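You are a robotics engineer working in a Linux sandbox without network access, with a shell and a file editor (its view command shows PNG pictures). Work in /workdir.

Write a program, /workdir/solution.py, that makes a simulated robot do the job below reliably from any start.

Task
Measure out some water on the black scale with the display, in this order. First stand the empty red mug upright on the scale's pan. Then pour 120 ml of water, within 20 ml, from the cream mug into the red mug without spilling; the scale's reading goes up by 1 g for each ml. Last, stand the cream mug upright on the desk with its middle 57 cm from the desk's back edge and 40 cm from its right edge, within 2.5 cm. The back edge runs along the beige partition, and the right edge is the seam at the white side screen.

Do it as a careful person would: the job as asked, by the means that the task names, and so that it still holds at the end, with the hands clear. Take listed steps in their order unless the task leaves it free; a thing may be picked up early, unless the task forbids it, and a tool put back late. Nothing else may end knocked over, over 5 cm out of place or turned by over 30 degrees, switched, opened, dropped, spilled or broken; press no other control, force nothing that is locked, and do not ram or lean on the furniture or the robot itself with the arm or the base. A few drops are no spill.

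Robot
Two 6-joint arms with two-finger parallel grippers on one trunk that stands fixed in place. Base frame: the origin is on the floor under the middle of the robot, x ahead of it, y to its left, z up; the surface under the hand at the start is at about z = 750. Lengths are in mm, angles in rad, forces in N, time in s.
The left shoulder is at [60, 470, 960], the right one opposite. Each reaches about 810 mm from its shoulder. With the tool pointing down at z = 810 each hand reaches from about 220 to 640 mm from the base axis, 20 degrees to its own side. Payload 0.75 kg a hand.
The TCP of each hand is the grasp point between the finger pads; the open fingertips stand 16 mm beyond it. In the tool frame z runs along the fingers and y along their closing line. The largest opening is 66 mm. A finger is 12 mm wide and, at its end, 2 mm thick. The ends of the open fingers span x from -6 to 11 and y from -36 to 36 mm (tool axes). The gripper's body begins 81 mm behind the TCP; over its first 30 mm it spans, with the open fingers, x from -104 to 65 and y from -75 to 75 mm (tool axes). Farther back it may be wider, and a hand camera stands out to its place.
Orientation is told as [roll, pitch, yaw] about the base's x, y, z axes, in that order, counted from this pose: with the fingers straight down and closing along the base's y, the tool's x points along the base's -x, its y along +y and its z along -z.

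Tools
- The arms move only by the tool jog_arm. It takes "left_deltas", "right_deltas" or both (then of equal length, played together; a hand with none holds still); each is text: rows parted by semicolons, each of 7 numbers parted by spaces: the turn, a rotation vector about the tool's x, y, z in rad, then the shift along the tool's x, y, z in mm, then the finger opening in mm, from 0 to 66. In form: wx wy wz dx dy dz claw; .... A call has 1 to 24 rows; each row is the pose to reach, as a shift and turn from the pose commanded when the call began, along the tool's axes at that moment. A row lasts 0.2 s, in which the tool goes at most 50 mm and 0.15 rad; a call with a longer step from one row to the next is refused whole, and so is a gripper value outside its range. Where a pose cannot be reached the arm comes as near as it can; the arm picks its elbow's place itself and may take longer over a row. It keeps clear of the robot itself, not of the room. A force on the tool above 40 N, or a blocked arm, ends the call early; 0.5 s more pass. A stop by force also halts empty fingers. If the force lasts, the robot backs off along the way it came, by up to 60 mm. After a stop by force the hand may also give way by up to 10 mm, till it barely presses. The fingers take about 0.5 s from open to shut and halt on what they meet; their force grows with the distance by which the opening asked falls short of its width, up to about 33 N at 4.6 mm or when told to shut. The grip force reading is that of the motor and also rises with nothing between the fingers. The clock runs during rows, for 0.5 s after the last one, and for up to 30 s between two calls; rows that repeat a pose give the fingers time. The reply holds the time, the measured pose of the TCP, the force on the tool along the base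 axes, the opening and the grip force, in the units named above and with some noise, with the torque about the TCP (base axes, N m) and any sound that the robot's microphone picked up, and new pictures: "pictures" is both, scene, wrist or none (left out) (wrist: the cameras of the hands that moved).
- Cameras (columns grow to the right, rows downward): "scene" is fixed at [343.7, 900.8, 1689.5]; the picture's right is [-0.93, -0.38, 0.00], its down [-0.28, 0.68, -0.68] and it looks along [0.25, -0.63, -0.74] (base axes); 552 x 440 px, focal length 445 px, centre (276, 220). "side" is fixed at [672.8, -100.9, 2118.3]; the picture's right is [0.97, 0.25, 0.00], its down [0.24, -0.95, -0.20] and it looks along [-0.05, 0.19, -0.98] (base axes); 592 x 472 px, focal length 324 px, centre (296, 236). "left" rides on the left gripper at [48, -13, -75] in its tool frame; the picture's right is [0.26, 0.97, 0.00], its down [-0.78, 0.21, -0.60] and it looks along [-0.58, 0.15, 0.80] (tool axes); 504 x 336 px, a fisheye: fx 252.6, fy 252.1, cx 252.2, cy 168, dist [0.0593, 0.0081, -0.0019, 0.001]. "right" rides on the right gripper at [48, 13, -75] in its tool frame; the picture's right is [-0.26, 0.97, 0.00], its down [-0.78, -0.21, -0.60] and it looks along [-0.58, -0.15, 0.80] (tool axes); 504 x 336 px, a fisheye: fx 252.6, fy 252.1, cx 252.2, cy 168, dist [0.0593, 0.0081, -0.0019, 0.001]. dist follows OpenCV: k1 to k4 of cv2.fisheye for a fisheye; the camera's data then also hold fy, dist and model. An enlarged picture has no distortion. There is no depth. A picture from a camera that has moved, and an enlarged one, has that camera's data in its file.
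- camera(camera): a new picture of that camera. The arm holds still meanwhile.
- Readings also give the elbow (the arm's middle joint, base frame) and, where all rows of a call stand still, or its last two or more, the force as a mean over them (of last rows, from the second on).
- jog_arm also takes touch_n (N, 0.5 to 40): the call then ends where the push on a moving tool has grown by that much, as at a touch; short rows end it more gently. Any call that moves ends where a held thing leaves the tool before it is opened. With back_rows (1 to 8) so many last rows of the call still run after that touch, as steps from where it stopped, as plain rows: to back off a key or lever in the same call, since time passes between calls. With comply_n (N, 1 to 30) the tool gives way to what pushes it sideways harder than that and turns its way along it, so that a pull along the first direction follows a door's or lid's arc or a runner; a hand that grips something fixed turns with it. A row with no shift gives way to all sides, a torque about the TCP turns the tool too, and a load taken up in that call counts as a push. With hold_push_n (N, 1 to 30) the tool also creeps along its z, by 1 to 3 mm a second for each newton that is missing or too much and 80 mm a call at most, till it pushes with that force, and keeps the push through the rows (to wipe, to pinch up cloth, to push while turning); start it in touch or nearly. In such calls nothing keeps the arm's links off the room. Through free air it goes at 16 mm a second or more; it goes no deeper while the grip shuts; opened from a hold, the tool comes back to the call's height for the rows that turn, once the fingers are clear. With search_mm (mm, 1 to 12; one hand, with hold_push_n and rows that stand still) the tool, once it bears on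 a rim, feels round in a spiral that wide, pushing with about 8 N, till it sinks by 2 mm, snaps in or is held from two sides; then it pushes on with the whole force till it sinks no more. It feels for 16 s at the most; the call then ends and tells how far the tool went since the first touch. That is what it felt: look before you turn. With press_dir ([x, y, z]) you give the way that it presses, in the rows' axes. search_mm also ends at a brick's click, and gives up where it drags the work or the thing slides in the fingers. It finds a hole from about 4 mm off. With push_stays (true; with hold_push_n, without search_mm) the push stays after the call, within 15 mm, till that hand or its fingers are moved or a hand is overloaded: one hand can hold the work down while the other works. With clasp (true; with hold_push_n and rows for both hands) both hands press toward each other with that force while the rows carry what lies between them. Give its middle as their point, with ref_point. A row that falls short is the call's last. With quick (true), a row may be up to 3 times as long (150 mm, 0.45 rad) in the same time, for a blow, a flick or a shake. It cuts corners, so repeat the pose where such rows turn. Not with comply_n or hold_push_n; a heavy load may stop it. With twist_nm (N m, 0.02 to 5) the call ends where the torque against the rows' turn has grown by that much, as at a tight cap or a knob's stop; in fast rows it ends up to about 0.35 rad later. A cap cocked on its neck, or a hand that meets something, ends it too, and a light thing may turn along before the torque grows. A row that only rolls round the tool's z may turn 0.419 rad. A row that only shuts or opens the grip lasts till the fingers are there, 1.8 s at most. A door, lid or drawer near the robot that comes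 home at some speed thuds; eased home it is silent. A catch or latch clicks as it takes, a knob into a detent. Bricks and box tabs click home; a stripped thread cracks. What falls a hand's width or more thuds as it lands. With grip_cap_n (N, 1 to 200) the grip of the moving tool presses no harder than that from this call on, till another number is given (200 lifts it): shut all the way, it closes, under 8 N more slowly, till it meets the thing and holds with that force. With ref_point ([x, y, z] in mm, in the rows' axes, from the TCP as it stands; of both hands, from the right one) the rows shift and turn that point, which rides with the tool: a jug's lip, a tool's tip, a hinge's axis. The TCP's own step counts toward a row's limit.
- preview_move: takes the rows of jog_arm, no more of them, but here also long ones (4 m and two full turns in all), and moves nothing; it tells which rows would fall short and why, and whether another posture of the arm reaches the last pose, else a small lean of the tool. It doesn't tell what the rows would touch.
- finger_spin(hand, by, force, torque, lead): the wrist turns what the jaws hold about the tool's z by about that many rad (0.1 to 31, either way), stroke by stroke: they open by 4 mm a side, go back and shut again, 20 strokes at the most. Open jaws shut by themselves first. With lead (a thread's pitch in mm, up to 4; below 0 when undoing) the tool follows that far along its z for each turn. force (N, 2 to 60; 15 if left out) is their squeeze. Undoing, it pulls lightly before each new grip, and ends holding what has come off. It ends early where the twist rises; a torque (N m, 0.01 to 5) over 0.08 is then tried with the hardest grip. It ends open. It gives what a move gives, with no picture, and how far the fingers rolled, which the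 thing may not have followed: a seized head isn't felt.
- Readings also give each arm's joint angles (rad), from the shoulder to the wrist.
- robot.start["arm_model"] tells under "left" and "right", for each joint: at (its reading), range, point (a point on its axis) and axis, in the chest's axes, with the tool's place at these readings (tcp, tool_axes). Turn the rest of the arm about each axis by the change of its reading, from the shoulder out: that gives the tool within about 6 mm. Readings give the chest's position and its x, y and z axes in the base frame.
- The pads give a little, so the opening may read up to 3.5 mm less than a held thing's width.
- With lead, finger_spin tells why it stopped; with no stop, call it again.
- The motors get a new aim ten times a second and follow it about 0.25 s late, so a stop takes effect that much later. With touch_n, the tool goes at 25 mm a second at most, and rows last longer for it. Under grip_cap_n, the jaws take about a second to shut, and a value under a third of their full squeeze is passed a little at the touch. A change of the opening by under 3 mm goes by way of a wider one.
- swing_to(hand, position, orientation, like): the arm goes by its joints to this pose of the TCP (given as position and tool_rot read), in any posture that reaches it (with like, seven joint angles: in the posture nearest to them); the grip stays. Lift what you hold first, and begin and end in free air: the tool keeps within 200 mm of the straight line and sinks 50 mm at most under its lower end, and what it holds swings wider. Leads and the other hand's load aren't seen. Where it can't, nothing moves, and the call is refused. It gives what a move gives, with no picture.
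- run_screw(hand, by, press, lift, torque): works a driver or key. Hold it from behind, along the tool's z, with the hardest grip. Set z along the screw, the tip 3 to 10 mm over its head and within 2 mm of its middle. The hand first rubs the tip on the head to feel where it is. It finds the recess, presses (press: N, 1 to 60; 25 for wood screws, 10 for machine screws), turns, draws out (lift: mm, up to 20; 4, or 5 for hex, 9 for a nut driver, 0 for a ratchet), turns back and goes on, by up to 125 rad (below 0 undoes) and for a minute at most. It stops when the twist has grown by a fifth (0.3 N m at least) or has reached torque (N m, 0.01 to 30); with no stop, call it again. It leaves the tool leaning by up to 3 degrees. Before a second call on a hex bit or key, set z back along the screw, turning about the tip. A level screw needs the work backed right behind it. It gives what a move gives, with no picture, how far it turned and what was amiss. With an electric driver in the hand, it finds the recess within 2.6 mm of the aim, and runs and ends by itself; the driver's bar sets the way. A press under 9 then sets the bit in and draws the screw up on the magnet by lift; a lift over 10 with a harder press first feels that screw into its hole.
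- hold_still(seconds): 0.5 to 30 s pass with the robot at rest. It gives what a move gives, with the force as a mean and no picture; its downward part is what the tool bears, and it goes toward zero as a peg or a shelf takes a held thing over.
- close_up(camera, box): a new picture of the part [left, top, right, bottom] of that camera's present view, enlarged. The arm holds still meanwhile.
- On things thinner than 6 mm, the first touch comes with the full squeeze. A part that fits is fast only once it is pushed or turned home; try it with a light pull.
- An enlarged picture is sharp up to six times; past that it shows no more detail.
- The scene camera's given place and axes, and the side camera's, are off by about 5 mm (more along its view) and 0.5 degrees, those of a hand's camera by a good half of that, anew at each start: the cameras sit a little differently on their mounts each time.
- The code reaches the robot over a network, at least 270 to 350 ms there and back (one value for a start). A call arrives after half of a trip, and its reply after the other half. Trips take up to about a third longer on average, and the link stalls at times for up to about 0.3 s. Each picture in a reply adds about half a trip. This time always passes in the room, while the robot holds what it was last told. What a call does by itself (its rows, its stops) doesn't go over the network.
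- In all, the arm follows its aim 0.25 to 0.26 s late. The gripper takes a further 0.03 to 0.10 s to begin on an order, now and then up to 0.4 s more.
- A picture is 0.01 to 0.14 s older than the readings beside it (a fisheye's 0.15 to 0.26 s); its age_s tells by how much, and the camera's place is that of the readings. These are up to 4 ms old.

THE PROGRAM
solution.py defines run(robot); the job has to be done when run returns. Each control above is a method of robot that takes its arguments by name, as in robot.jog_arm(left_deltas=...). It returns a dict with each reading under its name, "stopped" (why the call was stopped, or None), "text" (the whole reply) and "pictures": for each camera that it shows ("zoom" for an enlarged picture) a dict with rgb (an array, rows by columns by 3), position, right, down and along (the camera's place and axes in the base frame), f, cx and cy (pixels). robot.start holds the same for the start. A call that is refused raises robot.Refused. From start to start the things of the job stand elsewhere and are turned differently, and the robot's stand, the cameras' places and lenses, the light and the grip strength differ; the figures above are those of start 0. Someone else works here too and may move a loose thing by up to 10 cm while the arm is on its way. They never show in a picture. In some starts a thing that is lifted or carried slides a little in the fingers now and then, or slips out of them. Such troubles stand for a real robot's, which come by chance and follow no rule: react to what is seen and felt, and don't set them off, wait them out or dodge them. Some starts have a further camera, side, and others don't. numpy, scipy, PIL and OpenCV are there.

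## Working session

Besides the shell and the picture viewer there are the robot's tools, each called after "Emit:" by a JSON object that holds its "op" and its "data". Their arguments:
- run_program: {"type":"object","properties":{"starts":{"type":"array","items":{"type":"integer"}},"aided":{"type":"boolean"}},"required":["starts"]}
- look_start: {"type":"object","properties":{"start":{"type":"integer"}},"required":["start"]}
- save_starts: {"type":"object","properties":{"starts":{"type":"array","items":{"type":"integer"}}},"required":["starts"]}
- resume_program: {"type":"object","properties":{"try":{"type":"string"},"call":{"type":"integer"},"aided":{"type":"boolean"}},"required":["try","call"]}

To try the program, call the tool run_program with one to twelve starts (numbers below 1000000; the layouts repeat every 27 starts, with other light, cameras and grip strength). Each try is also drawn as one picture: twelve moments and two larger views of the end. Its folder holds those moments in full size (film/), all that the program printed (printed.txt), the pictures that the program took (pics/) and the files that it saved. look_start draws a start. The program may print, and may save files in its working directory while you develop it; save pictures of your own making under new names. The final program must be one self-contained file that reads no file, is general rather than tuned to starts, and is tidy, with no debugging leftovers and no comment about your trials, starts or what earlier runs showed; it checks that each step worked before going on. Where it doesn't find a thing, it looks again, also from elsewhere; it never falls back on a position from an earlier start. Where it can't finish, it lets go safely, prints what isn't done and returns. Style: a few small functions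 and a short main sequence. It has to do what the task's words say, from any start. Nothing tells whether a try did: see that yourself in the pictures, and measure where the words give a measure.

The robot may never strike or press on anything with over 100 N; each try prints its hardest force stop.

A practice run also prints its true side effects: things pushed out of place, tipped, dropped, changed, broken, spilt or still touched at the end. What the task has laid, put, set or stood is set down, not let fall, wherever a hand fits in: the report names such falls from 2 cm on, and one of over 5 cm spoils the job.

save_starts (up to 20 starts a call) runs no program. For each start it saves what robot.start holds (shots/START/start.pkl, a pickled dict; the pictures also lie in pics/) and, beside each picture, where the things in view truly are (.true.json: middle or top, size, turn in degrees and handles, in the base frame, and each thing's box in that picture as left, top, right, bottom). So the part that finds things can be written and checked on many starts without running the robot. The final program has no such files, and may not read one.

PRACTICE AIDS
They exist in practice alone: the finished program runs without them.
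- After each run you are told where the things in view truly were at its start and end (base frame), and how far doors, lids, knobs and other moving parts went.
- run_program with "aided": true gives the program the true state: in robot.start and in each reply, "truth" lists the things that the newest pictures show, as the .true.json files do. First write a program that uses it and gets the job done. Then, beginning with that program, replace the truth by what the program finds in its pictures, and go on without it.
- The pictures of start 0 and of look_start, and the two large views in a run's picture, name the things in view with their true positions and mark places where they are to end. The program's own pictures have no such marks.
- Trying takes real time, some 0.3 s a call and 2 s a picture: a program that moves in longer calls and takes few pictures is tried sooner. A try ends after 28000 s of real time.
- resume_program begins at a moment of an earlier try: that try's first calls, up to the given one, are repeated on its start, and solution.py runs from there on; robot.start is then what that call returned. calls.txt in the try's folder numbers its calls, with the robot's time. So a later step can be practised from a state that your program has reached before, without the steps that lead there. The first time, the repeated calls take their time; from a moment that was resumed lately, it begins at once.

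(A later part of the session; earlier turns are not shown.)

```bash
cd /workdir && cat src/c_arm.py src/d_sight.py
```

```text
# ---------------------------------------------------------------- the arms

MIRROR = {'left': np.array([-1, 1, 1, -1, 1, -1]), 'right': np.ones(6)}
SHOULDER = {'left': np.array([60.0, 470.0, 960.0]), 'right': np.array([60.0, -470.0, 960.0])}
UPPER_ARM, KINK, FOREARM, WRIST = 305.9, 0.1965, 300.0, 199.8
LOWEST = np.array([-3.05, -1.81, 0.03, -3.05, -1.83, -3.05])
HIGHEST = np.array([3.05, 1.22, 3.10, 3.05, 2.19, 3.05])
SAG_OWN, SAG_LOAD = np.array([0, 0.028, 0.012, 0, 0, 0]), np.array([0, 0.12, 0.046, 0, 0, 0])
FRICTION = np.array([0.003, 0.012, 0.0055, 0.0045, 0.004, 0.004])
ROW_TIME, WIDE, CLEAR_Z = 0.2, 66.0, 1020.0


def chain(side, joints):
    """The shoulder, elbow, wrist and TCP, and the tool's axes, at these joint angles."""
    q = joints * MIRROR[side]
    forearm = spin(Z, q[0]) @ spin(Y, q[1] + q[2])
    R = forearm @ spin(Z, q[3]) @ spin(Y, q[4]) @ spin(Z, q[5])
    links = [SHOULDER[side], UPPER_ARM * (spin(Z, q[0]) @ spin(Y, q[1] + KINK))[:, 2], FOREARM * forearm[:, 2], WRIST * R[:, 2]]
    return np.cumsum(links, axis=0), R


def forward(side, joints):
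    points, R = chain(side, joints)
    return points[-1], R


def inverse(side, p, R):
    """The joint angles for a tool pose, elbow up and wrist bent down; None if it is out of reach."""
    wrist = p - WRIST * R[:, 2] - SHOULDER[side]
    cosine = (wrist @ wrist - UPPER_ARM ** 2 - FOREARM ** 2) / (2 * UPPER_ARM * FOREARM)
    if abs(cosine) > 1:
        return None
    bend, waist = np.arccos(cosine), azimuth(wrist)
    lift = np.arctan2(norm(wrist[:2]), wrist[2]) - np.arctan2(FOREARM * np.sin(bend), UPPER_ARM + FOREARM * cosine) - KINK
    M = (spin(Z, waist) @ spin(Y, lift + bend + KINK)).T @ R
    return MIRROR[side] * [waist, lift, bend + KINK, azimuth(M[:, 2]), np.arccos(M[2, 2]), np.arctan2(M[2, 1], -M[2, 0])]


def tool(facing, lean=0.0):
    """Tool axes with the camera looking towards this azimuth and the fingers leaning that way from straight down."""
    return spin(Z, facing) @ spin(Y, -lean) @ DOWN


def eased(seconds):
    count = max(1, int(np.ceil(seconds / ROW_TIME)))
    return (1 - np.cos(np.pi * np.arange(1, count + 1) / count)) / 2


def strain(side, p, R):
    """How awkward a tool pose is: 0 for an easy one, infinite for one beyond the joints or near a dead point."""
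    joints = inverse(side, p, R)
    if joints is None:
        return np.inf
    margins = np.r_[np.minimum(joints - LOWEST, HIGHEST - joints) - 0.15, joints[2] - 0.85, joints[4] - 0.3]
    return np.inf if margins.min() < 0 else np.sum(np.clip(1 - margins / 0.5, 0, 1) ** 2 * [1, 1, 1, 1, 1, 1, 3, 1])


class Arm:
    """One arm. Poses are true ones: its joints' offsets, sag and friction are made up for here."""

    def __init__(self, robot, side):
        self.robot, self.side = robot, side
        self.offsets, self.play, self.bias = np.zeros((3, 6))
        self.opening, self.load = WIDE, 0.0
        self.note(robot.start)
        self.take_bearings()

    def note(self, reply):
        self.joints = np.delete(reply[self.side + '_joint angles'], 2)
        self.gap = reply[self.side + '_opening']

    def pose(self):
        return forward(self.side, self.joints + self.offsets + self.play)

    def sag(self, joints):
        """How far gravity bends each joint from its command."""
        points = chain(self.side, joints)[0]
        out = heading(joints[0] * MIRROR[self.side][0]) / 1000
        levers = np.zeros((6, 3))
        levers[1], levers[2] = (points[1:] - points[0]) @ out, (points[1:] - points[1]) @ out
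        return SAG_OWN * (levers @ [0.8, 1.0, 0.45]) + SAG_LOAD * self.load * levers[:, 2]

    def take_bearings(self):
        """Commands the pose that the arm has, since rows count from the commanded one."""
        self.command = self.joints - self.sag(self.joints)
        p, R = forward(self.side, self.command)
        with contextlib.suppress(self.robot.Refused):
            self.note(self.robot.swing_to(hand=self.side, position=p.tolist(), like=np.insert(self.command, 2, 0).tolist(),
                                          orientation=Rotation.from_matrix(R @ DOWN).as_euler('xyz').tolist()))

    def jog(self, commands):
        """Plays joint commands as rows."""
        poses = [forward(self.side, self.command)]
        for command in commands:
            start, end = poses[-1], forward(self.side, command)
            count = int(max(norm(end[0] - start[0]) / 49, norm(turn_of(end[1] @ start[1].T)) / 0.148)) + 1
            poses += [between(start, end, k / count) for k in range(1, count + 1)]
        for first in range(0, len(poses) - 1, 24):
            p0, R0 = poses[first]
            rows = [[*turn_of(R0.T @ R), *(R0.T @ (p - p0)), self.opening] for p, R in poses[first + 1:first + 25]]
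            text = '; '.join(' '.join(f'{value:.5f}' for value in row) for row in rows)
            reply = self.robot.jog_arm(**{self.side + '_deltas': text})
            self.note(reply)
            if reply['stopped']:
                self.take_bearings()
                raise Mishap(f'the {self.side} arm was stopped: {reply["stopped"]}')
        self.command = commands[-1]

    def follow(self, path, rest=2, learn=0.5):
        """Goes along true joint angles, one set a row, leading each joint by its friction and easing off at the end."""
        path = np.array(path) - self.offsets - self.play
        lead, commands = np.zeros(6), []
        for joints, step in zip(path, np.diff([self.joints, *path], axis=0)):
            lead, sag = np.clip(lead + step / 0.003, -1, 1), self.sag(joints)
            still = joints - sag - self.bias
            commands.append(still + lead * (FRICTION + 0.21 * np.abs(sag)))
        self.jog(commands + [commands[-1]] * rest + [still])
        self.bias = self.bias + learn * np.clip(self.joints - path[-1], -0.03, 0.03) * np.abs(lead)

    def solve(self, poses):
        path = [inverse(self.side, *pose) for pose in poses]
        if any(joints is None for joints in path) or np.abs(np.diff([self.joints, *path], axis=0)).max() > 1:
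            raise Mishap(f'the {self.side} hand cannot reach {poses[-1][0].round()}')
        return path

    def move(self, p, R, speed=120.0, learn=0.5):
        """Goes in a straight line, at this mean speed; a radian counts as 250 mm."""
        start = self.pose()
        length = max(norm(p - start[0]), 250 * norm(turn_of(R @ start[1].T)))
        self.follow(self.solve([between(start, (p, R), share) for share in eased(length / speed + 0.3)]), learn=learn)

    def settle(self, p, R, speed=120.0):
        """Goes to a pose and corrects what the arm falls short of it."""
        for _ in range(3):
            self.move(p, R, speed)
            now = self.pose()
            if norm(now[0] - p) < 3 and norm(turn_of(now[1] @ R.T)) < 0.02:
                return

    def raised(self, p, R, height):
        """A pose lifted to this height, or as near to it as the arm reaches with ease."""
        poses = [(p + rise * Z, R) for rise in np.arange(height - p[2], 0, -10)]
        return next((pose for pose in poses if strain(self.side, *pose) < np.inf), (p, R))

    def travel(self, p, R):
        """Takes the empty hand to a pose by its joints, by way of a height that clears all things."""
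        if self.pose()[0][2] < CLEAR_Z - 20:
            self.move(*self.raised(*self.pose(), CLEAR_Z), speed=150)
        self.play[:] = 0
        start, end = self.joints + self.offsets, inverse(self.side, *self.raised(p, R, CLEAR_Z))
        seconds = np.max(np.abs(end - start) / [0.35, 0.35, 0.4, 0.6, 0.5, 0.5]) + 0.5
        self.follow([start + (end - start) * share for share in eased(seconds)])
        if norm(self.pose()[0] - p) > 15:
            self.move(p, R)

    def park(self):
        rest = SHOULDER[self.side] + [190, 0, 140]
        if norm(self.pose()[0] - rest) > 40:
            self.opening = WIDE
            self.travel(rest, tool(0))

    def grip(self, opening):
        self.opening = opening
        self.jog([self.command] * 4)

    def vantages(self, target, facing, distance, height):
        """Easy poses from which the hand's camera sees a point, with costs: the less, the nearer to what is asked."""
        found = []
        for swing, back in itertools.product(np.arange(-180, 180, 10) * DEG, range(75, 700, 25)):
            p = (target - back * heading(facing + swing)) * [1, 1, 0] + height * Z
            R = tool(facing + swing, np.arctan2(back, height - target[2]) - 14 * DEG)
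            cost = strain(self.side, p, R) + abs(swing) / 0.4 + abs(back - distance) / 100
            if cost < np.inf and p[0] > PLATFORM_X + 30:
                found.append((cost, (p, R)))
        return sorted(found, key=lambda entry: entry[0])


# ---------------------------------------------------------------- looking

FIXED_ERROR, HAND_ERROR = [6, 6, 8, 0.009, 0.009, 0.009], [3, 3, 3, 0.005, 0.005, 0.005]
JOINT_ERROR, PLAY = [0.04, 0.02, 0.04, 0.08, 0.04, 0.07], np.array([0.003, 0.004, 0.004, 0.012, 0.008, 0.008])
ERRORS = {'scene': FIXED_ERROR, 'side': FIXED_ERROR, 'desk': [20, 20, 0.1, 1e-4, 1e-4, 0.03],
          'left': HAND_ERROR, 'left joints': JOINT_ERROR, 'left play': PLAY,
          'right': HAND_ERROR, 'right joints': JOINT_ERROR, 'right play': PLAY}
PART = {name: slice(6 * i, 6 * i + 6) for i, name in enumerate(ERRORS)}
POSTURE_ERROR = [1.0, 1.0, 1.0, 0.003, 0.003, 0.003]


class Sight:
    """Finds the things; learns from each look how far the cameras, the arms' joints and the desk are off."""

    def __init__(self, robot, arms):
        self.robot, self.arms = robot, {arm.side: arm for arm in arms}
        self.fixed = [camera for camera in ('scene', 'side') if camera in robot.start['pictures']]
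        self.errors, self.covariance = np.zeros(6 * len(ERRORS)), np.diag(np.ravel(list(ERRORS.values())) ** 2)
        for arm in arms:
            arm.offsets, arm.play = (self.errors[PART[arm.side + part]] for part in (' joints', ' play'))
        self.scale, self.red, self.cream, self.desk = Scale(), Mug('red', 0.3), Mug('cream', 0.55), Desk()
        self.things, self.known, self.seen, self.whole, self.white = [self.scale, self.red, self.cream], [], {}, {}, {}

    def unlearn(self, name, spread):
        """Makes one kind of error independent of the others, and this uncertain."""
        part = PART[name]
        self.covariance[part] = self.covariance[:, part] = 0
        self.covariance[part, part] = np.diag(np.square(spread))

    def linked(self, body, pose_at, spread):
        """Gives a body the pose that the errors imply, and notes how it depends on them."""
        body.place(*pose_at(self.errors), spread)
        moved = [pose_at(self.errors + step) for step in 1e-4 * np.eye(len(self.errors))]
        body.links = np.array([np.r_[p - body.p, turn_of(R @ body.R.T)] for p, R in moved]).T / 1e-4
        return body

    def view(self, camera, picture, joints=None):
        """A view of a picture just taken, or of an earlier one that was taken at these joint angles."""
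        def pose_at(errors):
            shift, twist = errors[PART[camera]].reshape(2, 3)
            if camera in self.fixed:
                return picture['position'] + shift, turn(twist)
            p0, R0 = forward(camera, joints)
            p, R = forward(camera, joints + errors[PART[camera + ' joints']] + fresh * errors[PART[camera + ' play']])
            return p + R @ (R0.T @ (picture['position'] - p0) + shift), R @ turn(twist) @ R0.T

        fresh = joints is None
        joints = self.arms[camera].joints if camera in self.arms and fresh else joints
        spread = EXACT if camera in self.fixed else np.multiply(POSTURE_ERROR, 1 if fresh else 2)
        view = View(picture, self.white.setdefault(camera, white_of(picture)), self.linked(Body(Z, np.eye(3), EXACT), pose_at, spread))
        view.camera, view.joints = camera, joints
        return view

    def take(self, camera, around=None):
        """A new view; with points given, an enlarged one that shows them, if the camera can."""
        if camera in self.arms:
            self.arms[camera].note(self.robot.hold_still(seconds=0.5))
        if around is None:
            self.whole[camera] = self.robot.camera(camera=camera)['pictures'][camera]
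            return self.view(camera, self.whole[camera])
        pixels = self.view(camera, self.whole[camera]).project(around)
        size = np.array(self.whole[camera]['rgb'].shape[1::-1])
        low, high = pixels.min(0).clip(0, size - 40), pixels.max(0).clip(40, size)
        box = [int(value) for value in (*low, *np.maximum(high, low + 40))]
        return self.view(camera, self.robot.close_up(camera=camera, box=box)['pictures']['zoom'])

    def track(self, thing, views):
        """Finds a thing where it was or elsewhere on the desk; gives the views that agree on it."""
        places = grid(np.arange(140, 860, 6), np.arange(-520, 680, 6), [DESK_Z]).reshape(-1, 3)
        if thing is self.scale or self.scale in self.known:
            places[:, 2] += (SCALE_Z - DESK_Z) * (thing is self.scale or self.scale.covers(places))
        finds = []
        for view in views:
            trials = [fitted(thing, thing.p, thing.R, view)] if thing in self.known else []
            if not any(trial.share > 0.6 for trial in trials) and thing not in self.held():
                trials += [fitted(thing, *pose, view) for pose in thing.candidates(view, places)]
            finds += [(trial, view) for trial in trials if trial.share > 0.3]

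        def backing(find):
            return {view: trial.share for trial, view in sorted(finds, key=lambda other: other[0].share)
                    if norm(trial.p - find[0].p) < 20}

        best = max(finds, key=lambda find: sum(backing(find).values()) + 0.1 * find[0].share, default=None)
        if best is None or sum(backing(best).values()) < 0.5:
            return []
        thing.place(best[0].p, best[0].R, thing.spread)
        self.known = list(dict.fromkeys([*self.known, thing]))
        return list(backing(best))

    def held(self):
        return [mug for mug in (self.red, self.cream) if mug.holder]

    def learn(self, pairs):
        """Fits things and cameras together, and takes over what that tells about the errors."""
        bodies = list(dict.fromkeys(body for thing, view in pairs for body in (thing, view.mount)))
        links = np.concatenate([getattr(body, 'links', np.zeros((6, len(self.errors)))) for body in bodies])
        before = links @ self.covariance @ links.T + np.diag(np.concatenate([body.spread for body in bodies]) ** 2)
        shares, after = adjust(pairs, bodies, before)
        gain = self.covariance @ links.T @ np.linalg.inv(before)
        change = gain @ np.concatenate([body.drift() for body in bodies])
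        self.errors += change
        self.covariance += np.diag((0.05 * change) ** 2) - gain @ (before - after) @ gain.T
        return shares

    def look(self, *arms, first=False):
        """Finds all things anew with the fixed cameras and these arms' ones; at first, these need aiming."""
        for arm in arms:
            arm.play[:] = 0
            self.unlearn(arm.side + ' play', PLAY * (1 + 5 * arm.load))
        for mug in self.held():
            mug.ride()
        around = None if first else np.concatenate([thing.p + 160 * CUBE for thing in self.things])
        views = [self.take(camera, around) for camera in self.fixed] + [self.take(arm.side) for arm in arms]
        for mug in self.held():
            mug.ride()
        for view in views[1:] if first and self.known else []:
            aim(view, self.known, (2.5 if view.camera in self.fixed else 11) * DEG)
            adjust([(thing, view) for thing in self.known], [view.mount], np.diag([10, 10, 10, 0.1, 0.1, 0.1]) ** 2)
        self.seen = {thing: self.track(thing, views if self.known or not first else views[:1]) for thing in self.things}
        pairs = [(thing, view) for thing in self.things for view in self.seen[thing]]
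        if any(first or view.camera in self.arms for _, view in pairs):
            self.learn(pairs)
        elif pairs:
            things = [thing for thing in self.things if self.seen[thing]]
            adjust(pairs, things, np.diag(np.ravel([thing.spread for thing in things]) ** 2))
        for mug in (self.red, self.cream):
            if mug.holder:
                mug.note_hold(mug.holder)
            elif self.seen[mug]:
                mug.find_handle(self.seen[mug])
        return views

    def renewed(self, views):
        return [self.view(view.camera, view.picture, view.joints) for view in views]

    def fit_desk(self, views):
        """Fits the desk's edges; from here on the fixed cameras and the desk count as known."""
        p, R = self.desk.p, self.desk.R
        self.linked(self.desk, lambda errors: (p + errors[PART['desk']][:3], turn(errors[PART['desk']][3:]) @ R), EXACT)
        self.learn([(self.desk, view) for view in self.renewed(views)])
        for camera in self.fixed:
            self.unlearn(camera, np.zeros(6))

    def mark(self):
        """Where the cream mug is to end."""
        return self.desk.at([-FROM_BACK, FROM_RIGHT, 0])

    def grams(self, arms):
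        """What the scale shows to the first camera that sees it clearly; None if none does."""
        for camera in [arm.side for arm in arms] + self.fixed:
            view = self.take(camera, self.scale.at(DISPLAY_AT + CUBE * [40, 55, 0]))
            value, match = fitted(self.scale, self.scale.p, self.scale.R, view).display(view)
            if match > 0.8:
                return value
        return None
```

```bash
cd /workdir && cat src/e_plan.py src/f_job.py src/g_main.py
```

```text
# ---------------------------------------------------------------- planning

Hold = collections.namedtuple('Hold', 'arm pose lean side')
ANGLES = np.arange(36) * 10 * DEG
SUMS = (np.arange(36)[:, None] + np.arange(36)) % 36
BITE, ABOVE, CARRY_Z, READY = 14.0, 60.0, SCALE_Z + 17, (34, 0, 14)
HAND = np.concatenate([grid(np.linspace(*span, count), np.linspace(-half, half, count), [z]).reshape(-1, 3)
                       for z, span, half, count in ((16, (-6, 6), 21, 2), (-15, (-10, 12), 34, 2), (-48, (-15, 18), 47, 3),
                                                    (-81, (-104, 65), 75, 6), (-140, (-104, 75), 75, 6),
                                                    (-200, (-60, 60), 60, 4))])
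SHELL = np.concatenate([MUG_R * heading(ANGLES[::2]) + height * Z for height in (0, 32, 64, MUG_H)]
                       + [[(55, 0, 25), (72, 0, 45), (HANDLE_R, 0, 66), (62, 0, 88)]])


def pinch(lean, side):
    """The pose of a tool that pinches a mug's rim on the mug's x, which is on the tool's left (side 1) or right."""
    return np.array([WALL_R, -side * 5.0, MUG_H - BITE]), tool(-side * np.pi / 2, lean)


def tilted(red, grip, degrees, reach, gap):
    """The pose of a mug that pours, its x towards this azimuth, with its lip so far beyond the red mug's middle."""
    tilt = degrees * DEG
    R = spin(Z, grip) @ spin(Y, -tilt)
    rise = gap + max(min((MUG_R + reach) / np.tan(tilt), MUG_H * np.cos(tilt)), 0)
    return red - reach * heading(grip) + (MUG_H + rise) * Z - R @ [-MUG_R, 0, MUG_H], R


def beside(red, grip):
    """The upright pose from which the pouring mug begins to tilt."""
    return red + (2 * MUG_R + 26) * heading(grip) + 70 * Z, spin(Z, grip)


def grip_of(mug):
    """The pose of the tool that holds a mug, in the mug's axes turned to have x towards the grip."""
    return compose((np.zeros(3), spin(Z, -azimuth(mug.hold[0]))), mug.hold)


def crowding(gap):
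    return np.inf if gap < 4 else max(2 - gap / 15, 0) ** 2


class Planner:
    """Rates ways to handle a mug. Its tables run over holds and over the angle from the handle round to the grip."""

    def __init__(self, sight):
        self.sight = sight
        self.holds = [Hold(arm, pinch(lean * DEG, side), lean * DEG, side) for arm in sight.arms.values()
                      for lean in (0, 15, 30, 40, 50) for side in (1, -1)]

    def room(self, points, mug):
        """The least gap between points and the furniture or the standing mugs other than this one."""
        desk = (points - self.sight.desk.p) @ self.sight.desk.R
        gaps = [np.maximum(points[:, 0] - PLATFORM_X, points[:, 2] - PLATFORM_Z),
                np.max([np.abs(desk[:, 1]) - 25, -SCREEN_LENGTH - 10 - desk[:, 0], desk[:, 2] - SCREEN_H], axis=0)]
        for other in (self.sight.red, self.sight.cream):
            if other is not mug and not other.holder:
                x, y, z = ((points - other.p) @ other.R).T
                flat = np.minimum(np.hypot(x, y) - MUG_R, np.hypot(x - x.clip(0, HANDLE_R - 7), y) - 7)
                gaps.append(np.maximum(flat, z - MUG_H))
        return np.min(gaps)

    def cost(self, mug, arm, poses):
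        """How awkward and how tight these tool poses are."""
        total = 0
        for p, R in poses:
            total += strain(arm.side, p, R) + abs(wrap(azimuth(R[:, 1]) - np.pi / 2 - azimuth(p - SHOULDER[arm.side]))) ** 4 / 3
            if total == np.inf:
                return total
            total += crowding(self.room(p + HAND @ R.T, mug))
        return total / len(poses)

    def standing(self, mug, arm, hold, foot):
        """Costs of holding a mug as it stands at this place, by the grip's azimuth."""
        return np.array([self.cost(mug, arm, [compose((foot + rise * Z, spin(Z, grip)), hold) for rise in (0, ABOVE)])
                         for grip in ANGLES])

    def handle_room(self, mug, foot):
        """Costs of a mug's standing at this place, by its handle's azimuth."""
        return np.array([crowding(self.room(foot + SHELL @ spin(Z, handle).T, mug)) for handle in ANGLES])

    def pouring(self, arm, hold, red):
        """Costs of pouring into a mug at this place, by the grip's azimuth."""
        def poses(grip):
            return [beside(red, grip), tilted(red, grip, *READY), tilted(red, grip, 60, 5, 10), tilted(red, grip, 85, 12, 10)]

        detour = 1 - np.cos(ANGLES - azimuth(self.sight.cream.p - red))
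        return detour + [self.cost(self.sight.red, arm, [compose(pose, hold) for pose in poses(grip)]) for grip in ANGLES]

    def stands(self, mug, foot):
        """The table for a mug that is taken from this place or put there, by its handle's azimuth as well."""
        table = np.array([self.standing(mug, hold.arm, hold.pose, foot) + hold.lean ** 2 for hold in self.holds])
        behind = np.array([wrap(-hold.side * ANGLES) for hold in self.holds])
        spare = np.where(behind > 0, behind - 0.6 * np.array([[hold.lean] for hold in self.holds]), -behind) - 45 * DEG
        return table[:, SUMS] + np.where(spare < 0, np.inf, np.clip(1 - spare / 0.4, 0, 1))[:, :, None]

    def picking(self, mug):
        return self.stands(mug, mug.p)[:, :, round(azimuth(mug.R[:, 0]) / ANGLES[1]) % 36]

    def putting(self, mug, foot, wish=0):
        return (self.stands(mug, foot) + self.handle_room(mug, foot) + wish).min(2)

    def serving(self, red):
        """Costs of pouring, by hold and by the grip's azimuth, with what it takes to set the mug aside afterwards."""
        aside = self.putting(self.sight.cream, self.sight.mark()).min(1).clip(0, 8)
        return np.array([self.pouring(hold.arm, hold.pose, red) for hold in self.holds]) + aside[:, None]

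    def free_spots(self, mug, views):
        """Places on plain, bare desk, well away from the scale and the mark."""
        desk, scale = self.sight.desk, self.sight.scale
        spots = desk.at(grid(np.arange(-660, -300, 30), np.arange(100, 800, 30), [0]).reshape(-1, 3))
        discs = spots[:, None] + np.concatenate([radius * heading(ANGLES[::2]) for radius in (12, 26, 40, 54)])
        bare = np.zeros(len(spots), bool)
        for view in views:
            light, yellow, red = (view.read(channel, discs) for channel in (LIGHT, YELLOW, RED))
            bare |= (light.min(1) > 0.55) & (np.ptp(light, axis=1) < 0.3) & (np.abs([yellow, red]).max((0, 2)) < 0.09)
        return spots[bare & ~scale.covers(discs).any(1) & (norm(spots - self.sight.mark()) > 70)]

    def route(self, mug, end):
        """A low way for a held mug to this pose, as the mug's poses; round what is in the way, else over it."""
        def fares(way):
            poses = [between(a, b, share) for a, b in zip([start, *way], way) for share in np.linspace(0, 1, 8)]
            tools = [compose(pose, mug.hold) for pose in poses]
            gaps = [self.room(np.r_[p + SHELL @ R.T, q + HAND @ S.T], mug) for (p, R), (q, S) in zip(poses, tools)]
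            reached = all(inverse(mug.holder.side, *pose) is not None for pose in tools)
            return min(*gaps, 18) - min(gaps[0], gaps[-1], 18) if reached else -np.inf

        mug.ride()
        start, across = (mug.p, mug.R), np.cross(Z, unit((end[0] - mug.p) * [1, 1, 0]))
        ways = []
        for height, swerve in itertools.product((CARRY_Z, SCALE_Z + MUG_H + 22), (0, 40, -40, 80, -80, 130, -130)):
            first, last = ((np.r_[p[:2], height], spin(Z, azimuth(R[:, 0]))) for p, R in (start, end))
            middle = between(first, last, 0.5)
            ways.append([first, *[(middle[0] + swerve * across, middle[1])] * (swerve != 0), last, end])
        return max(ways, key=lambda way: min(fares(way), -2))

    def outlooks(self, arm, grip):
        """Poses from which the free hand sees the display and both mugs, clear of the pouring; the best first."""
        sight, display = self.sight, self.sight.scale.at(DISPLAY_AT)
        poses = [beside(sight.red.p, grip)] + [tilted(sight.red.p, grip, degrees, 0, 14) for degrees in (READY[0], 60, 85)]
        tools = [compose(pose, grip_of(sight.cream)) for pose in poses]
        swept = [np.r_[p + SHELL @ R.T, q + HAND @ S.T] for (p, R), (q, S) in zip(poses, tools)]
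        target, found = (display + sight.red.at(Z * MUG_H)) / 2, []
        for height in (950, 1030, 1110):
            for cost, (p, R) in arm.vantages(target, azimuth(target - SHOULDER[arm.side]), 200, height):
                hand = p + HAND @ R.T
                if cdist(hand, np.concatenate(swept)).min() > 90 and self.room(hand, None) > 60:
                    line = np.linspace(display, p + R @ [48, 0, -75], 30)
                    hidden = self.room(line, None) < 25 or cdist(line, swept[1]).min() < 35
                    found.append((cost + 6 * hidden, (p, R)))
        return sorted(found, key=lambda entry: entry[0])


# ---------------------------------------------------------------- the job

RELAY_COST, ML_PER_DEGREE, FIRST_TILT, FIRST_FLOW = 9.0, 5.8, 66.0, 48.0


def spread_out(ranked, count):
    """The best few of some ranked poses, no two of them near each other."""
    poses = []
    for _, pose in ranked:
        if len(poses) < count and all(norm(pose[0] - other[0]) > 80 for other in poses):
            poses.append(pose)
    return poses


def apart_from_handle(angle, least):
    """The cost of a direction that lies this far from a handle's."""
    spare = np.abs(wrap(angle)) - least * DEG
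    return np.where(spare < 0, np.inf, np.clip(1 - spare / 0.5, 0, 1))


def burst(flow, top):
    """Rows (tilt, reach, gap) of one pour: briskly past the tilt at which water begins to flow, so that it does not
    run down the wall, with the lip going forward as the stream thins, and briskly back."""
    near = np.interp(top - flow, [6, 20], [6, -5])
    brisk = min(flow + 7, top - 2)
    tilts = np.r_[np.linspace(READY[0], brisk, int((brisk - READY[0]) / 7.5) + 2)[1:],
                  np.linspace(brisk, top, int((top - brisk) / 3.3) + 2)[1:]]
    rows = [(tilt, np.interp(tilt, [READY[0], brisk, top - 5, top], [READY[1], near, near, near + 2]), 10) for tilt in tilts]
    rows += [(top, reach, 10) for reach in np.linspace(near + 4, 12.5 + near / 2, 5)]
    back = np.linspace(top, READY[0], int((top - READY[0]) / 8) + 2)[1:]
    return rows + [(tilt, 14 + near / 2, np.interp(tilt, [READY[0], top], [20, 11])) for tilt in back]


class Job:
    def __init__(self, robot):
        self.robot, self.arms = robot, [Arm(robot, side) for side in SHOULDER]
        self.sight = Sight(robot, self.arms)
        self.plan = Planner(self.sight)
        self.scale, self.red, self.cream = self.sight.things
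        self.origin, self.tare, self.poured, self.reached = None, None, 0, None

    def other(self, arm):
        return self.arms[arm is self.arms[0]]

    # ---- looking

    def middle(self):
        return np.mean([thing.p for thing in self.sight.known] or [(480, 100, DESK_Z)], axis=0) + 40 * Z

    def calibrate(self, arm):
        """Looks at the things from two sides, which tells how this arm truly stands; gives its views."""
        views, outwards = [], azimuth(self.middle() - SHOULDER[arm.side])
        for swing, distance, height in ((0.4, 100, 1080), (-0.4, 280, 1040), (0, 200, 1120), (0.7, 300, 1100)):
            arm.travel(*arm.vantages(self.middle(), outwards + swing, distance, height)[0][1])
            view = self.sight.look(arm, first=True)[-1]
            views += [view] * (sum(view in seen for seen in self.sight.seen.values()) >= 2)
            if len(views) == 2:
                return views
        raise Mishap(f'the {arm.side} hand does not see the things')

    def glances(self, arm, target, facing, distance, height):
        """Views of a place from up to three vantages, one at a time."""
        for pose in spread_out(arm.vantages(target, facing, distance, height), 3):
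            arm.travel(*pose)
            yield self.sight.look(arm)[-1]

    def survey(self):
        sight, desk, (left, right) = self.sight, self.sight.desk, self.arms
        for arm in self.arms:
            arm.park()
        views = sight.look(first=True) + self.calibrate(left)
        for thing in sight.things:
            if thing not in sight.known:
                self.locate(thing)
        for view in self.glances(left, self.scale.at([450, -250, 0]), azimuth(self.scale.R[:, 0]) - 0.3, 450, 1120):
            views = sight.renewed(views + [view])
            if desk.find_back(views, self.scale) > 15 and desk.find_screen(views) > 0.5:
                break
        else:
            raise Failure("the desk's back edge is not to be seen")
        left.park()
        views += self.calibrate(right)
        seam = desk.at([-SCREEN_LENGTH - 70, 0, 0])
        views += [sight.take(camera, seam + CUBE * [150, 150, 0]) for camera in sight.fixed]
        for view in self.glances(right, seam, azimuth(desk.R[:, 0]), 100, 1080):
            views = sight.renewed(views + [view])
            if desk.find_back(views, self.scale) and desk.find_screen(views) and desk.find_seam(views) > 2:
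                break
        else:
            raise Failure("the seam at the desk's right edge is not to be seen")
        sight.fit_desk(views)
        right.park()

    def locate(self, thing, *arms):
        """Looks at everything; if this thing is not seen, looks for it from elsewhere with a free hand."""
        self.sight.look(*arms)
        for arm in self.arms:
            if not self.sight.seen[thing] and not any(mug.holder is arm for mug in self.sight.held()):
                outwards = azimuth(self.middle() - SHOULDER[arm.side])
                any(self.sight.seen[thing] for _ in self.glances(arm, self.middle(), outwards, 250, 1120))
                arm.park()
        if not self.sight.seen[thing]:
            raise Mishap(f'the {thing.name} is not to be seen')

    # ---- handling a mug

    def fetch(self, mug, onward):
        """Picks a mug up in the way that best suits what comes next, whose table onward gives."""
        for _ in range(6):
            later = onward()
            costs = self.plan.picking(mug) + later
            if costs.min() > RELAY_COST and self.relay(mug, later, costs.min()):
                continue
            if costs.min() == np.inf:
                raise Failure(f'there is no way to take the {mug.name}')
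            row, column = np.unravel_index(np.argmin(costs), costs.shape)
            hold, grip, was = self.plan.holds[row], azimuth(mug.R[:, 0]) + ANGLES[column], mug.at(HANDLE_R * X)
            self.other(hold.arm).park()
            hold.arm.travel(*compose((mug.p + ABOVE * Z, spin(Z, grip)), hold.pose))
            self.locate(mug, hold.arm)
            p, R = compose((mug.p, spin(Z, grip)), hold.pose)
            if norm(mug.at(HANDLE_R * X) - was) < 25 and norm(hold.arm.pose()[0] - ABOVE * Z - p) < 25:
                return self.take(mug, hold.arm, p, R)
        raise Mishap(f'the {mug.name} does not stay where it is seen')

    def take(self, mug, arm, p, R):
        arm.opening = 36
        arm.settle(p + 42 * Z, R)
        arm.move(p, R, speed=60, learn=0)
        arm.grip(0)
        if not 2.5 < arm.gap < 12:
            raise Mishap(f'the fingers missed the rim of the {mug.name}')
        self.origin = mug.p, mug.R
        mug.note_hold(arm)
        arm.load = mug.mass
        arm.move(p + (CARRY_Z - DESK_Z) * Z, R, speed=50)
        self.check_hold(mug)

    def check_hold(self, mug, *helpers):
        """Sees how a mug lies in the fingers now."""
        self.sight.look(mug.holder, *helpers)
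        if mug.holder.gap < 2.5 or not self.sight.seen[mug]:
            raise Mishap(f'the {mug.name} is not in the hand as it should be')

    def carry(self, mug, pose):
        for way in self.plan.route(mug, pose):
            p, R = compose(way, mug.hold)
            now = mug.holder.pose()
            if norm(p - now[0]) + 100 * norm(turn_of(R @ now[1].T)) > 12:
                mug.holder.move(p, R, speed=90)

    def put(self, mug, place, wish=0, middle=0.0):
        """Stands the held mug on the place that this function gives; middle is that far towards its handle."""
        arm = mug.holder
        for _ in range(4):
            foot, gripped = place(), azimuth(mug.hold[0])
            costs = self.plan.standing(mug, arm, grip_of(mug), foot)[SUMS[round(gripped / ANGLES[1]) % 36]]
            costs = costs + self.plan.handle_room(mug, foot) + np.minimum(wish, RELAY_COST)
            if costs.min() == np.inf:
                raise Mishap(f'the {arm.side} hand cannot set the {mug.name} down at {foot.round()}')
            R = spin(Z, ANGLES[np.argmin(costs)])
            self.carry(mug, (np.r_[(foot - middle * R[:, 0])[:2], CARRY_Z], R))
            self.check_hold(mug)
            if norm((mug.at(middle * X) - place())[:2]) < 20:
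                self.set_down(mug, place() - middle * R[:, 0], R)
                return self.locate(mug, arm)
        raise Mishap(f'the {mug.name} does not get to its place')

    def set_down(self, mug, foot, R):
        """Lowers the held mug till it stands, lets the surface take its weight, and lets go."""
        arm = mug.holder
        arm.settle(*compose((foot + 12 * Z, R), mug.hold), speed=50)
        for load in (arm.load, 0.0):
            arm.load = load
            arm.move(*compose((foot - 2 * Z, R), mug.hold), speed=25, learn=0)
        mug.stand(foot, R)
        self.let_go(arm)

    def let_go(self, arm):
        arm.load = 0.0
        arm.grip(36)
        p, R = arm.pose()
        arm.move(*arm.raised(p, R, p[2] + ABOVE), speed=70, learn=0)
        arm.grip(WIDE)

    def put_back(self, mug):
        """Rights the held mug and stands it where it was taken from; if it is gone, notes where it may have landed."""
        arm = mug.holder
        arm.grip(0)
        mug.ride()
        upright = spin(Z, azimuth(mug.R[:, 0] + np.cross(mug.R[:, 1], Z)))
        if arm.gap < 2.5:
            return mug.stand(np.r_[mug.p[:2], SCALE_Z if self.scale.covers(mug.p) else DESK_Z], upright)
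        arm.move(arm.pose()[0] + 15 * Z, upright @ mug.hold[1], speed=80)
        self.carry(mug, (self.origin[0] + 20 * Z, self.origin[1]))
        self.set_down(mug, *self.origin)

    def recover(self):
        """Empties the hands and takes them clear."""
        for arm in self.arms:
            if not any(mug.holder is arm for mug in self.sight.held()):
                if arm.opening < WIDE:
                    self.let_go(arm)
                arm.park()
        for mug in self.sight.held():
            self.put_back(mug)
            self.recover()

    def persist(self, step):
        for tries_left in range(4, -1, -1):
            try:
                if tries_left < 4:
                    self.recover()
                return step()
            except Mishap as mishap:
                if not tries_left:
                    raise
                print(f'Trying again, since {mishap}.')

    def relay(self, mug, later, direct):
        """Stands a mug where it can be taken better, if that is worth it; tells whether it did."""
        picking, options = self.plan.picking(mug), []
        spots = self.plan.free_spots(mug, self.sight.look())
        reach = np.max([norm(spots - shoulder) for shoulder in SHOULDER.values()], axis=0) + 0.2 * norm(spots - mug.p)
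        for spot in spots[np.argsort(reach)[:10]]:
            table = self.plan.stands(mug, spot)
            wish = (table + later[:, :, None]).min((0, 1))
            putting = (table + self.plan.handle_room(mug, spot) + wish).min(2)
            options.append(((picking + putting).min(), spot, wish, putting))
        cost, spot, wish, putting = min(options, key=lambda option: option[0], default=[np.inf] * 4)
        if not cost + RELAY_COST / 2 < direct:
            return False
        self.fetch(mug, lambda: putting - putting.min())
        self.put(mug, lambda: spot, wish - wish.min())
        return True

    # ---- the steps

    def on_pan(self):
        offset = (self.red.p - self.scale.at(PAN_AT)) @ self.scale.R
        return np.abs(offset[:2]).max() < 30 and abs(offset[2]) < 5

    def stand_red(self):
        plan, red = self.plan, self.red
        self.locate(red)
        if self.on_pan():
            return
        pan = self.scale.at(PAN_AT)
        shoulder = min(SHOULDER.values(), key=lambda shoulder: norm(shoulder - pan))
        nearer = unit((shoulder - pan) * [1, 1, 0]) * np.interp(norm((shoulder - pan)[:2]), [600, 680], [0, 20])
        fetching = (plan.picking(self.cream) + apart_from_handle(ANGLES + np.pi, 60)).min(1).clip(0, RELAY_COST)
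        serving = (plan.serving(pan + nearer) + fetching[:, None]).min(0)
        wish = (serving + apart_from_handle(ANGLES[:, None] - ANGLES, 70)).min(1)
        wish = (wish - wish.min()).clip(0, RELAY_COST)
        self.fetch(red, lambda: plan.putting(red, self.scale.at(PAN_AT) + nearer, wish))
        self.put(red, lambda: self.scale.at(PAN_AT) + nearer, wish)
        if not self.on_pan():
            raise Mishap('the red mug does not stand on the pan')

    def clear_of_red_handle(self):
        return apart_from_handle(ANGLES - azimuth(self.red.R[:, 0]), 70)

    def weigh(self, watcher, outlooks):
        """The scale's reading once it is steady; the free hand moves on to other outlooks if it cannot be read."""
        readings = []
        for _ in range(10):
            self.robot.hold_still(seconds=1.0)
            readings.append(self.sight.grams([watcher]))
            if readings[-1] is None and outlooks:
                watcher.travel(*outlooks.pop(0))
                self.sight.look(watcher)
            elif len(readings) > 1 and None not in readings[-2:] and abs(readings[-1] - readings[-2]) <= 2:
                return readings[-1]
        raise Mishap('the display cannot be read')

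    def ready(self, grip, watcher):
        """Brings the cream mug's lip over the red mug, tilted short of flowing, and sees that it is there."""
        arm = self.cream.holder
        for _ in range(3):
            was = self.red.p
            arm.settle(*compose(tilted(self.red.p, grip, *READY), grip_of(self.cream)), speed=60)
            self.check_hold(self.cream, watcher)
            if not self.sight.seen[self.red] or not self.on_pan() or norm(self.red.p - was) > 25:
                raise Mishap('the red mug is no longer where it was')
            if self.cream.hold[0][2] > MUG_H + 2:
                raise Mishap('the cream mug is sliding out of the fingers')
            p, R = compose(tilted(self.red.p, grip, *READY), grip_of(self.cream))
            if norm(arm.pose()[0] - p) < 6 and norm(turn_of(arm.pose()[1] @ R.T)) < 4 * DEG:
                return

    def tip(self, grip, watcher):
        """One pour, to a tilt that should about give what is missing; notes the tilt that it truly reached."""
        arm, hold = self.cream.holder, grip_of(self.cream)
        flow = self.reached or FIRST_FLOW
        top = flow + min((AMOUNT - self.poured) / ML_PER_DEGREE, 12) if self.reached else FIRST_TILT
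        self.reached, steepest = top, compose(tilted(self.red.p, grip, top, 0, 0), hold)[1]
        arm.follow(arm.solve([compose(tilted(self.red.p, grip, *row), hold) for row in burst(flow, top)]), learn=0)
        self.check_hold(self.cream, watcher)
        self.reached = np.arccos((steepest @ self.cream.hold[1].T)[2, 2]) / DEG

    def pour(self):
        plan, red, cream = self.plan, self.red, self.cream
        self.stand_red()
        self.fetch(cream, lambda: (plan.serving(red.p) + self.clear_of_red_handle()).min(1)[:, None]
                   + apart_from_handle(ANGLES + np.pi, 60))
        arm, watcher = cream.holder, self.other(cream.holder)
        costs = plan.pouring(arm, grip_of(cream), red.p) + self.clear_of_red_handle()
        if costs.min() == np.inf:
            raise Mishap('the red mug cannot be reached with this hold')
        grip = ANGLES[np.argmin(costs)]
        p, R = beside(red.p, grip)
        self.carry(cream, (np.r_[p[:2], CARRY_Z], R @ spin(Z, -azimuth(cream.hold[0]))))
        outlooks = spread_out(plan.outlooks(watcher, grip), 4)
        if outlooks:
            watcher.travel(*outlooks.pop(0))
        self.check_hold(cream, watcher)
        grams = self.weigh(watcher, outlooks)
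        self.tare = self.tare or grams
        self.poured = grams - self.tare
        arm.move(*compose(beside(red.p, grip), grip_of(cream)), speed=80)
        while self.poured < AMOUNT - 12 and (self.reached or 0) < 100:
            self.ready(grip, watcher)
            self.tip(grip, watcher)
            self.poured = self.weigh(watcher, outlooks) - self.tare
            arm.load = cream.mass = 0.55 - self.poured / 1000
        arm.move(*compose(beside(red.p, grip), grip_of(cream)), speed=60)
        watcher.park()

    def set_aside(self):
        cream, mark, middle = self.cream, self.sight.mark, (HANDLE_R - MUG_R) / 4
        if not cream.holder:
            self.locate(cream)
            self.fetch(cream, lambda: self.plan.putting(cream, mark()))
        self.put(cream, mark, middle=middle)
        if norm(cream.at(middle * X) - mark()) > 10:
            raise Mishap('the cream mug does not stand on its mark')


def run(robot):
    job = Job(robot)
    steps = [('finding the things and the edges of the desk', job.survey),
             ('standing the red mug on the scale', job.stand_red),
             ('pouring the water', job.pour),
             ('standing the cream mug on its mark', job.set_aside)]
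    try:
        while steps:
            job.persist(steps[0][1])
            steps.pop(0)
    except Failure as failure:
        print(f'Not done, since {failure}: {"; ".join(name for name, _ in steps)}.')
    with contextlib.suppress(Failure):
        job.persist(job.recover)
    verdict = '' if abs(job.poured - AMOUNT) <= 20 else ' That is not the amount that was asked for.'
    print(f'The scale shows {job.poured} ml in the red mug.{verdict}')
```

```bash
cd /workdir && cat dev/trace.py dev/rec.py dev/sum.py; ls runs | tail -20; cd dev && python sum.py 017
```

```text
# ---- development only: trace
import time as _time, traceback as _tb
_OUT = open('trace.txt', 'w'); _J = {}
def T(*a):
    if 'robot' not in _J: return
    r = _J['robot']; print(f'[{len(r.log) - 1:3d} t={r.t:5.0f}]', *a, file=_OUT, flush=True)
def _truth():
    out = {}
    for n, kw, r in _J['robot'].log[-4:]:
        if isinstance(r, dict):
            for t in (r.get('truth') or []): out[(t['name'], tuple(t.get('centre', t.get('top', ()))))] = t
    return list(out.values())
def _wrap(cls, name, after=None, before=None):
    f = getattr(cls, name)
    def g(self, *a, **k):
        if before: before(self, *a, **k)
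        r = f(self, *a, **k)
        if after: after(self, r, *a, **k)
        return r
    setattr(cls, name, g)
def _after_look(s, views, *a, **k):
    th = _truth(); out = 'look ' + ''.join(v.camera[0:2] + ' ' for v in views)
    for t in s.things:
        out += f"| {t.name} {''.join(v.camera[:2] for v in s.seen[t])} "
        if t.name == 'scale':
            c = [x for x in th if x['name'] == 'post scale pan']
            if c: out += f"{(t.at(PAN_AT) - c[-1]['top']).round().astype(int)}"
        else:
            mid = t.at([19, 0, 47.5]); c = [x for x in th if x['name'] == 'mug']
            if c:
                x = min(c, key=lambda x: norm(mid - x['centre']))
                out += f"{(mid - x['centre']).round().astype(int)} h{wrap(azimuth(t.R[:, 0]) - x['yaw'] * DEG) / DEG:.0f}"
                if t.holder or x['tilt']: out += f" tilt {np.arccos(min(t.R[2, 2], 1)) / DEG:.1f}/{x['tilt']} hold {grip_of(t)[0] if t.hold else ''} gap {t.holder.gap if t.holder else ''}"
    T(out + ''.join(f' | play {x.side[0]} {x.play / DEG}' for x in a))
_wrap(Sight, 'look', _after_look)
_wrap(Scale, 'display', lambda s, r, v: T('display', v.camera, r))
for _n in ('find_back', 'find_screen', 'find_seam'): _wrap(Desk, _n, lambda s, r, *a, n=_n: T(n, round(float(r), 1), s.at([-570, 400, 0])))
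_wrap(Job, 'take', before=lambda s, m, a, p, R: T('TAKE', m.name, a.side, p, 'lean', round(np.arccos(-R[2, 2]) / DEG), 'facing', round(azimuth(R[:, 1]) / DEG - 90), 'grip-handle', round(wrap(azimuth(p - m.p) - azimuth(m.R[:, 0])) / DEG)))
_wrap(Job, 'set_down', before=lambda s, m, f, R: T('SET', m.name, f, 'handle', round(azimuth(R[:, 0]) / DEG)))
_wrap(Job, 'relay', lambda s, r, m, l, d: T('relay', r, d))
_wrap(Job, 'weigh', lambda s, r, *a: T('WEIGH', r))
_wrap(Planner, 'route', lambda s, r, *a: T('route', [p.round().astype(int).tolist() for p, R in r]))
_wrap(Arm, 'settle', lambda s, r, p, R, **k: T('settle', s.side, p, s.pose()[0] - p, turn_of(s.pose()[1] @ R.T) / DEG, 'elbow', round(s.joints[2], 2)))
_burst = burst
def burst(flow, top):
    T('BURST', round(flow, 1), round(top, 1)); return _burst(flow, top)
_init = Job.__init__
def _i(self, robot): _J['job'] = self; _init(self, robot)
Job.__init__ = _i
_mi = Failure.__init__
def _m(self, *a): T('!!!', type(self).__name__, *a); _mi(self, *a)
Failure.__init__ = _m
_run = run
def run(robot):
    robot = _J['robot'] = Recorder(robot, DROP_SIDE)
    try: _run(robot)
    except Exception:
        T(_tb.format_exc()); print(_tb.format_exc()[-600:])
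    finally:
        j = _J['job']; T('END poured', j.poured, 'mark', j.sight.mark())
        robot.save()
DROP_SIDE = False
_wrap(Job, 'tip', lambda s, r, *a: T('reached', round(s.reached, 1)))


# ---- development only: records the replies
import pickle as _pickle, zlib as _zlib
np.set_printoptions(precision=1, suppress=True, linewidth=220)
class Recorder:
    def __init__(self, robot, drop_side=False):
        self.robot, self.Refused, self.log = robot, robot.Refused, []
        self.start = dict(robot.start)
        if drop_side: self.start['pictures'] = {k: v for k, v in robot.start['pictures'].items() if k != 'side'}
        self.log.append(('start', {}, self.start)); self.truth = {}; self.t = 0
    def __getattr__(self, name):
        def call(**kw):
            try: r = getattr(self.robot, name)(**kw)
            except self.Refused as e:
                self.log.append((name, kw, str(e))); print('   REFUSED', name, e); raise
            self.log.append((name, kw, r)); self.t = r.get('t', self.t)
            if r.get('stopped') or r.get('sound'): print('   STOP/SOUND', len(self.log) - 1, r.get('stopped'), r.get('sound'))
            return r
        return call
    def save(self):
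        _pickle.dump(self.log, open('log.pkl', 'wb'))
import sys,glob,re,pickle; sys.path.insert(0,'/workdir/dev')
from replay import *
for d in sorted(sum((glob.glob(f'/workdir/runs/{a}_start*') for a in sys.argv[1:]),[]),key=lambda d:(d[:17],int(d.split('start')[1]))):
    s=int(d.split('start')[1]); out=[]
    for l in open(d+'/trace.txt'):
        t=l[14:].strip()
        if t.startswith('TAKE'): w=t.split(); out.append(f"{w[1][0].upper()}{w[2][0]}{w[w.index('lean')+1]}")
        elif t.startswith('BURST'): out.append('B'+t.split()[2])
        elif t.startswith('reached'): out[-1]+='/'+t.split()[1]
        elif t.startswith('WEIGH'): out.append(t.split()[1])
        elif t.startswith('!!!') or 'Error' in l: out.append(l[:5]+t[:90])
        elif t.startswith('find_seam'): out.append('seam'+t.split()[1])
        elif t.startswith('route') and ', 885]' in t: out.append('HIGH')
        elif t.startswith('END'): out.append(l[5:13])
    log=pickle.load(open(d+'/log.pkl','rb')); T=truth_of(things(s%27)); goal=T['desk'][0]+spin(Z,T['desk'][1])@[-570,400,0]
    ms=[t for n,k,r in log if isinstance(r,dict) for t in (r.get('truth') or []) if t['name']=='mug' and t['centre'][2]<805][-1:]
    for m in ms:
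        c=np.array(m['centre']); e=(c-9.5*heading(m['yaw']*DEG)-goal)[:2]; out.append(f"goal {e.round()} (bbox {norm((c-goal)[:2]):.0f}, axis {norm((c-19*heading(m['yaw']*DEG)-goal)[:2]):.0f})")
    print(d.split('/')[-1],*out)
009_start4
010_start4
011_start4
012_start4
013_start4
014_start4
015_start0
015_start14
015_start16
015_start20
015_start3
015_start4
015_start7
015_start9
016_start3
016_start4
017_start0
017_start1
017_start12
017_start7
017_start0 seam1.3 seam1.4 seam1.3 [ 49 !!! Failure the seam at the desk's right edge is not to be seen t=   99] goal [   0. -124.] (bbox 131, axis 118)
017_start1 seam2.7 Rl40 Cr30 [107 !!! Mishap the right arm was stopped: stopped in row 3 (right hand): the force on the tool [112 !!! Mishap the right arm was stopped: stopped in row 3 (right hand): the force on the tool [115 !!! Mishap the right arm was stopped: stopped in row 4 (right hand): the force on the tool [118 !!! Mishap the right arm was stopped: stopped in row 3 (right hand): the force on the tool [121 !!! Mishap the right arm was stopped: stopped in row 3 (right hand): the force on the tool [124 !!! Mishap the right arm was stopped: stopped in row 3 (right hand): the force on the tool t=  245] goal [ 53. -90.] (bbox 105, axis 105)
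017_start7 seam9.2 Rl0 Cl15 300 B66.0/65.2 391 B70.2/70.4 423 t=  282] goal [-0.  4.] (bbox 8, axis 12)
017_start12 seam8.6 Rl0 Cl40 [ 87 !!! Mishap the left arm was stopped: stopped in row 7 (left hand): the force on the tool p [ 90 !!! Mishap the left arm was stopped: stopped in row 3 (left hand): the force on the tool p [ 93 !!! Mishap the left arm was stopped: stopped in row 3 (left hand): the force on the tool p [ 96 !!! Mishap the left arm was stopped: stopped in row 3 (left hand): the force on the tool p [ 99 !!! Mishap the left arm was stopped: stopped in row 3 (left hand): the force on the tool p [102 !!! Mishap the left arm was stopped: stopped in row 3 (left hand): the force on the tool p [105 !!! Mishap the left arm was stopped: stopped in row 4 (left hand): the force on the tool p t=  206] goal [  47. -179.] (bbox 194, axis 176)
```

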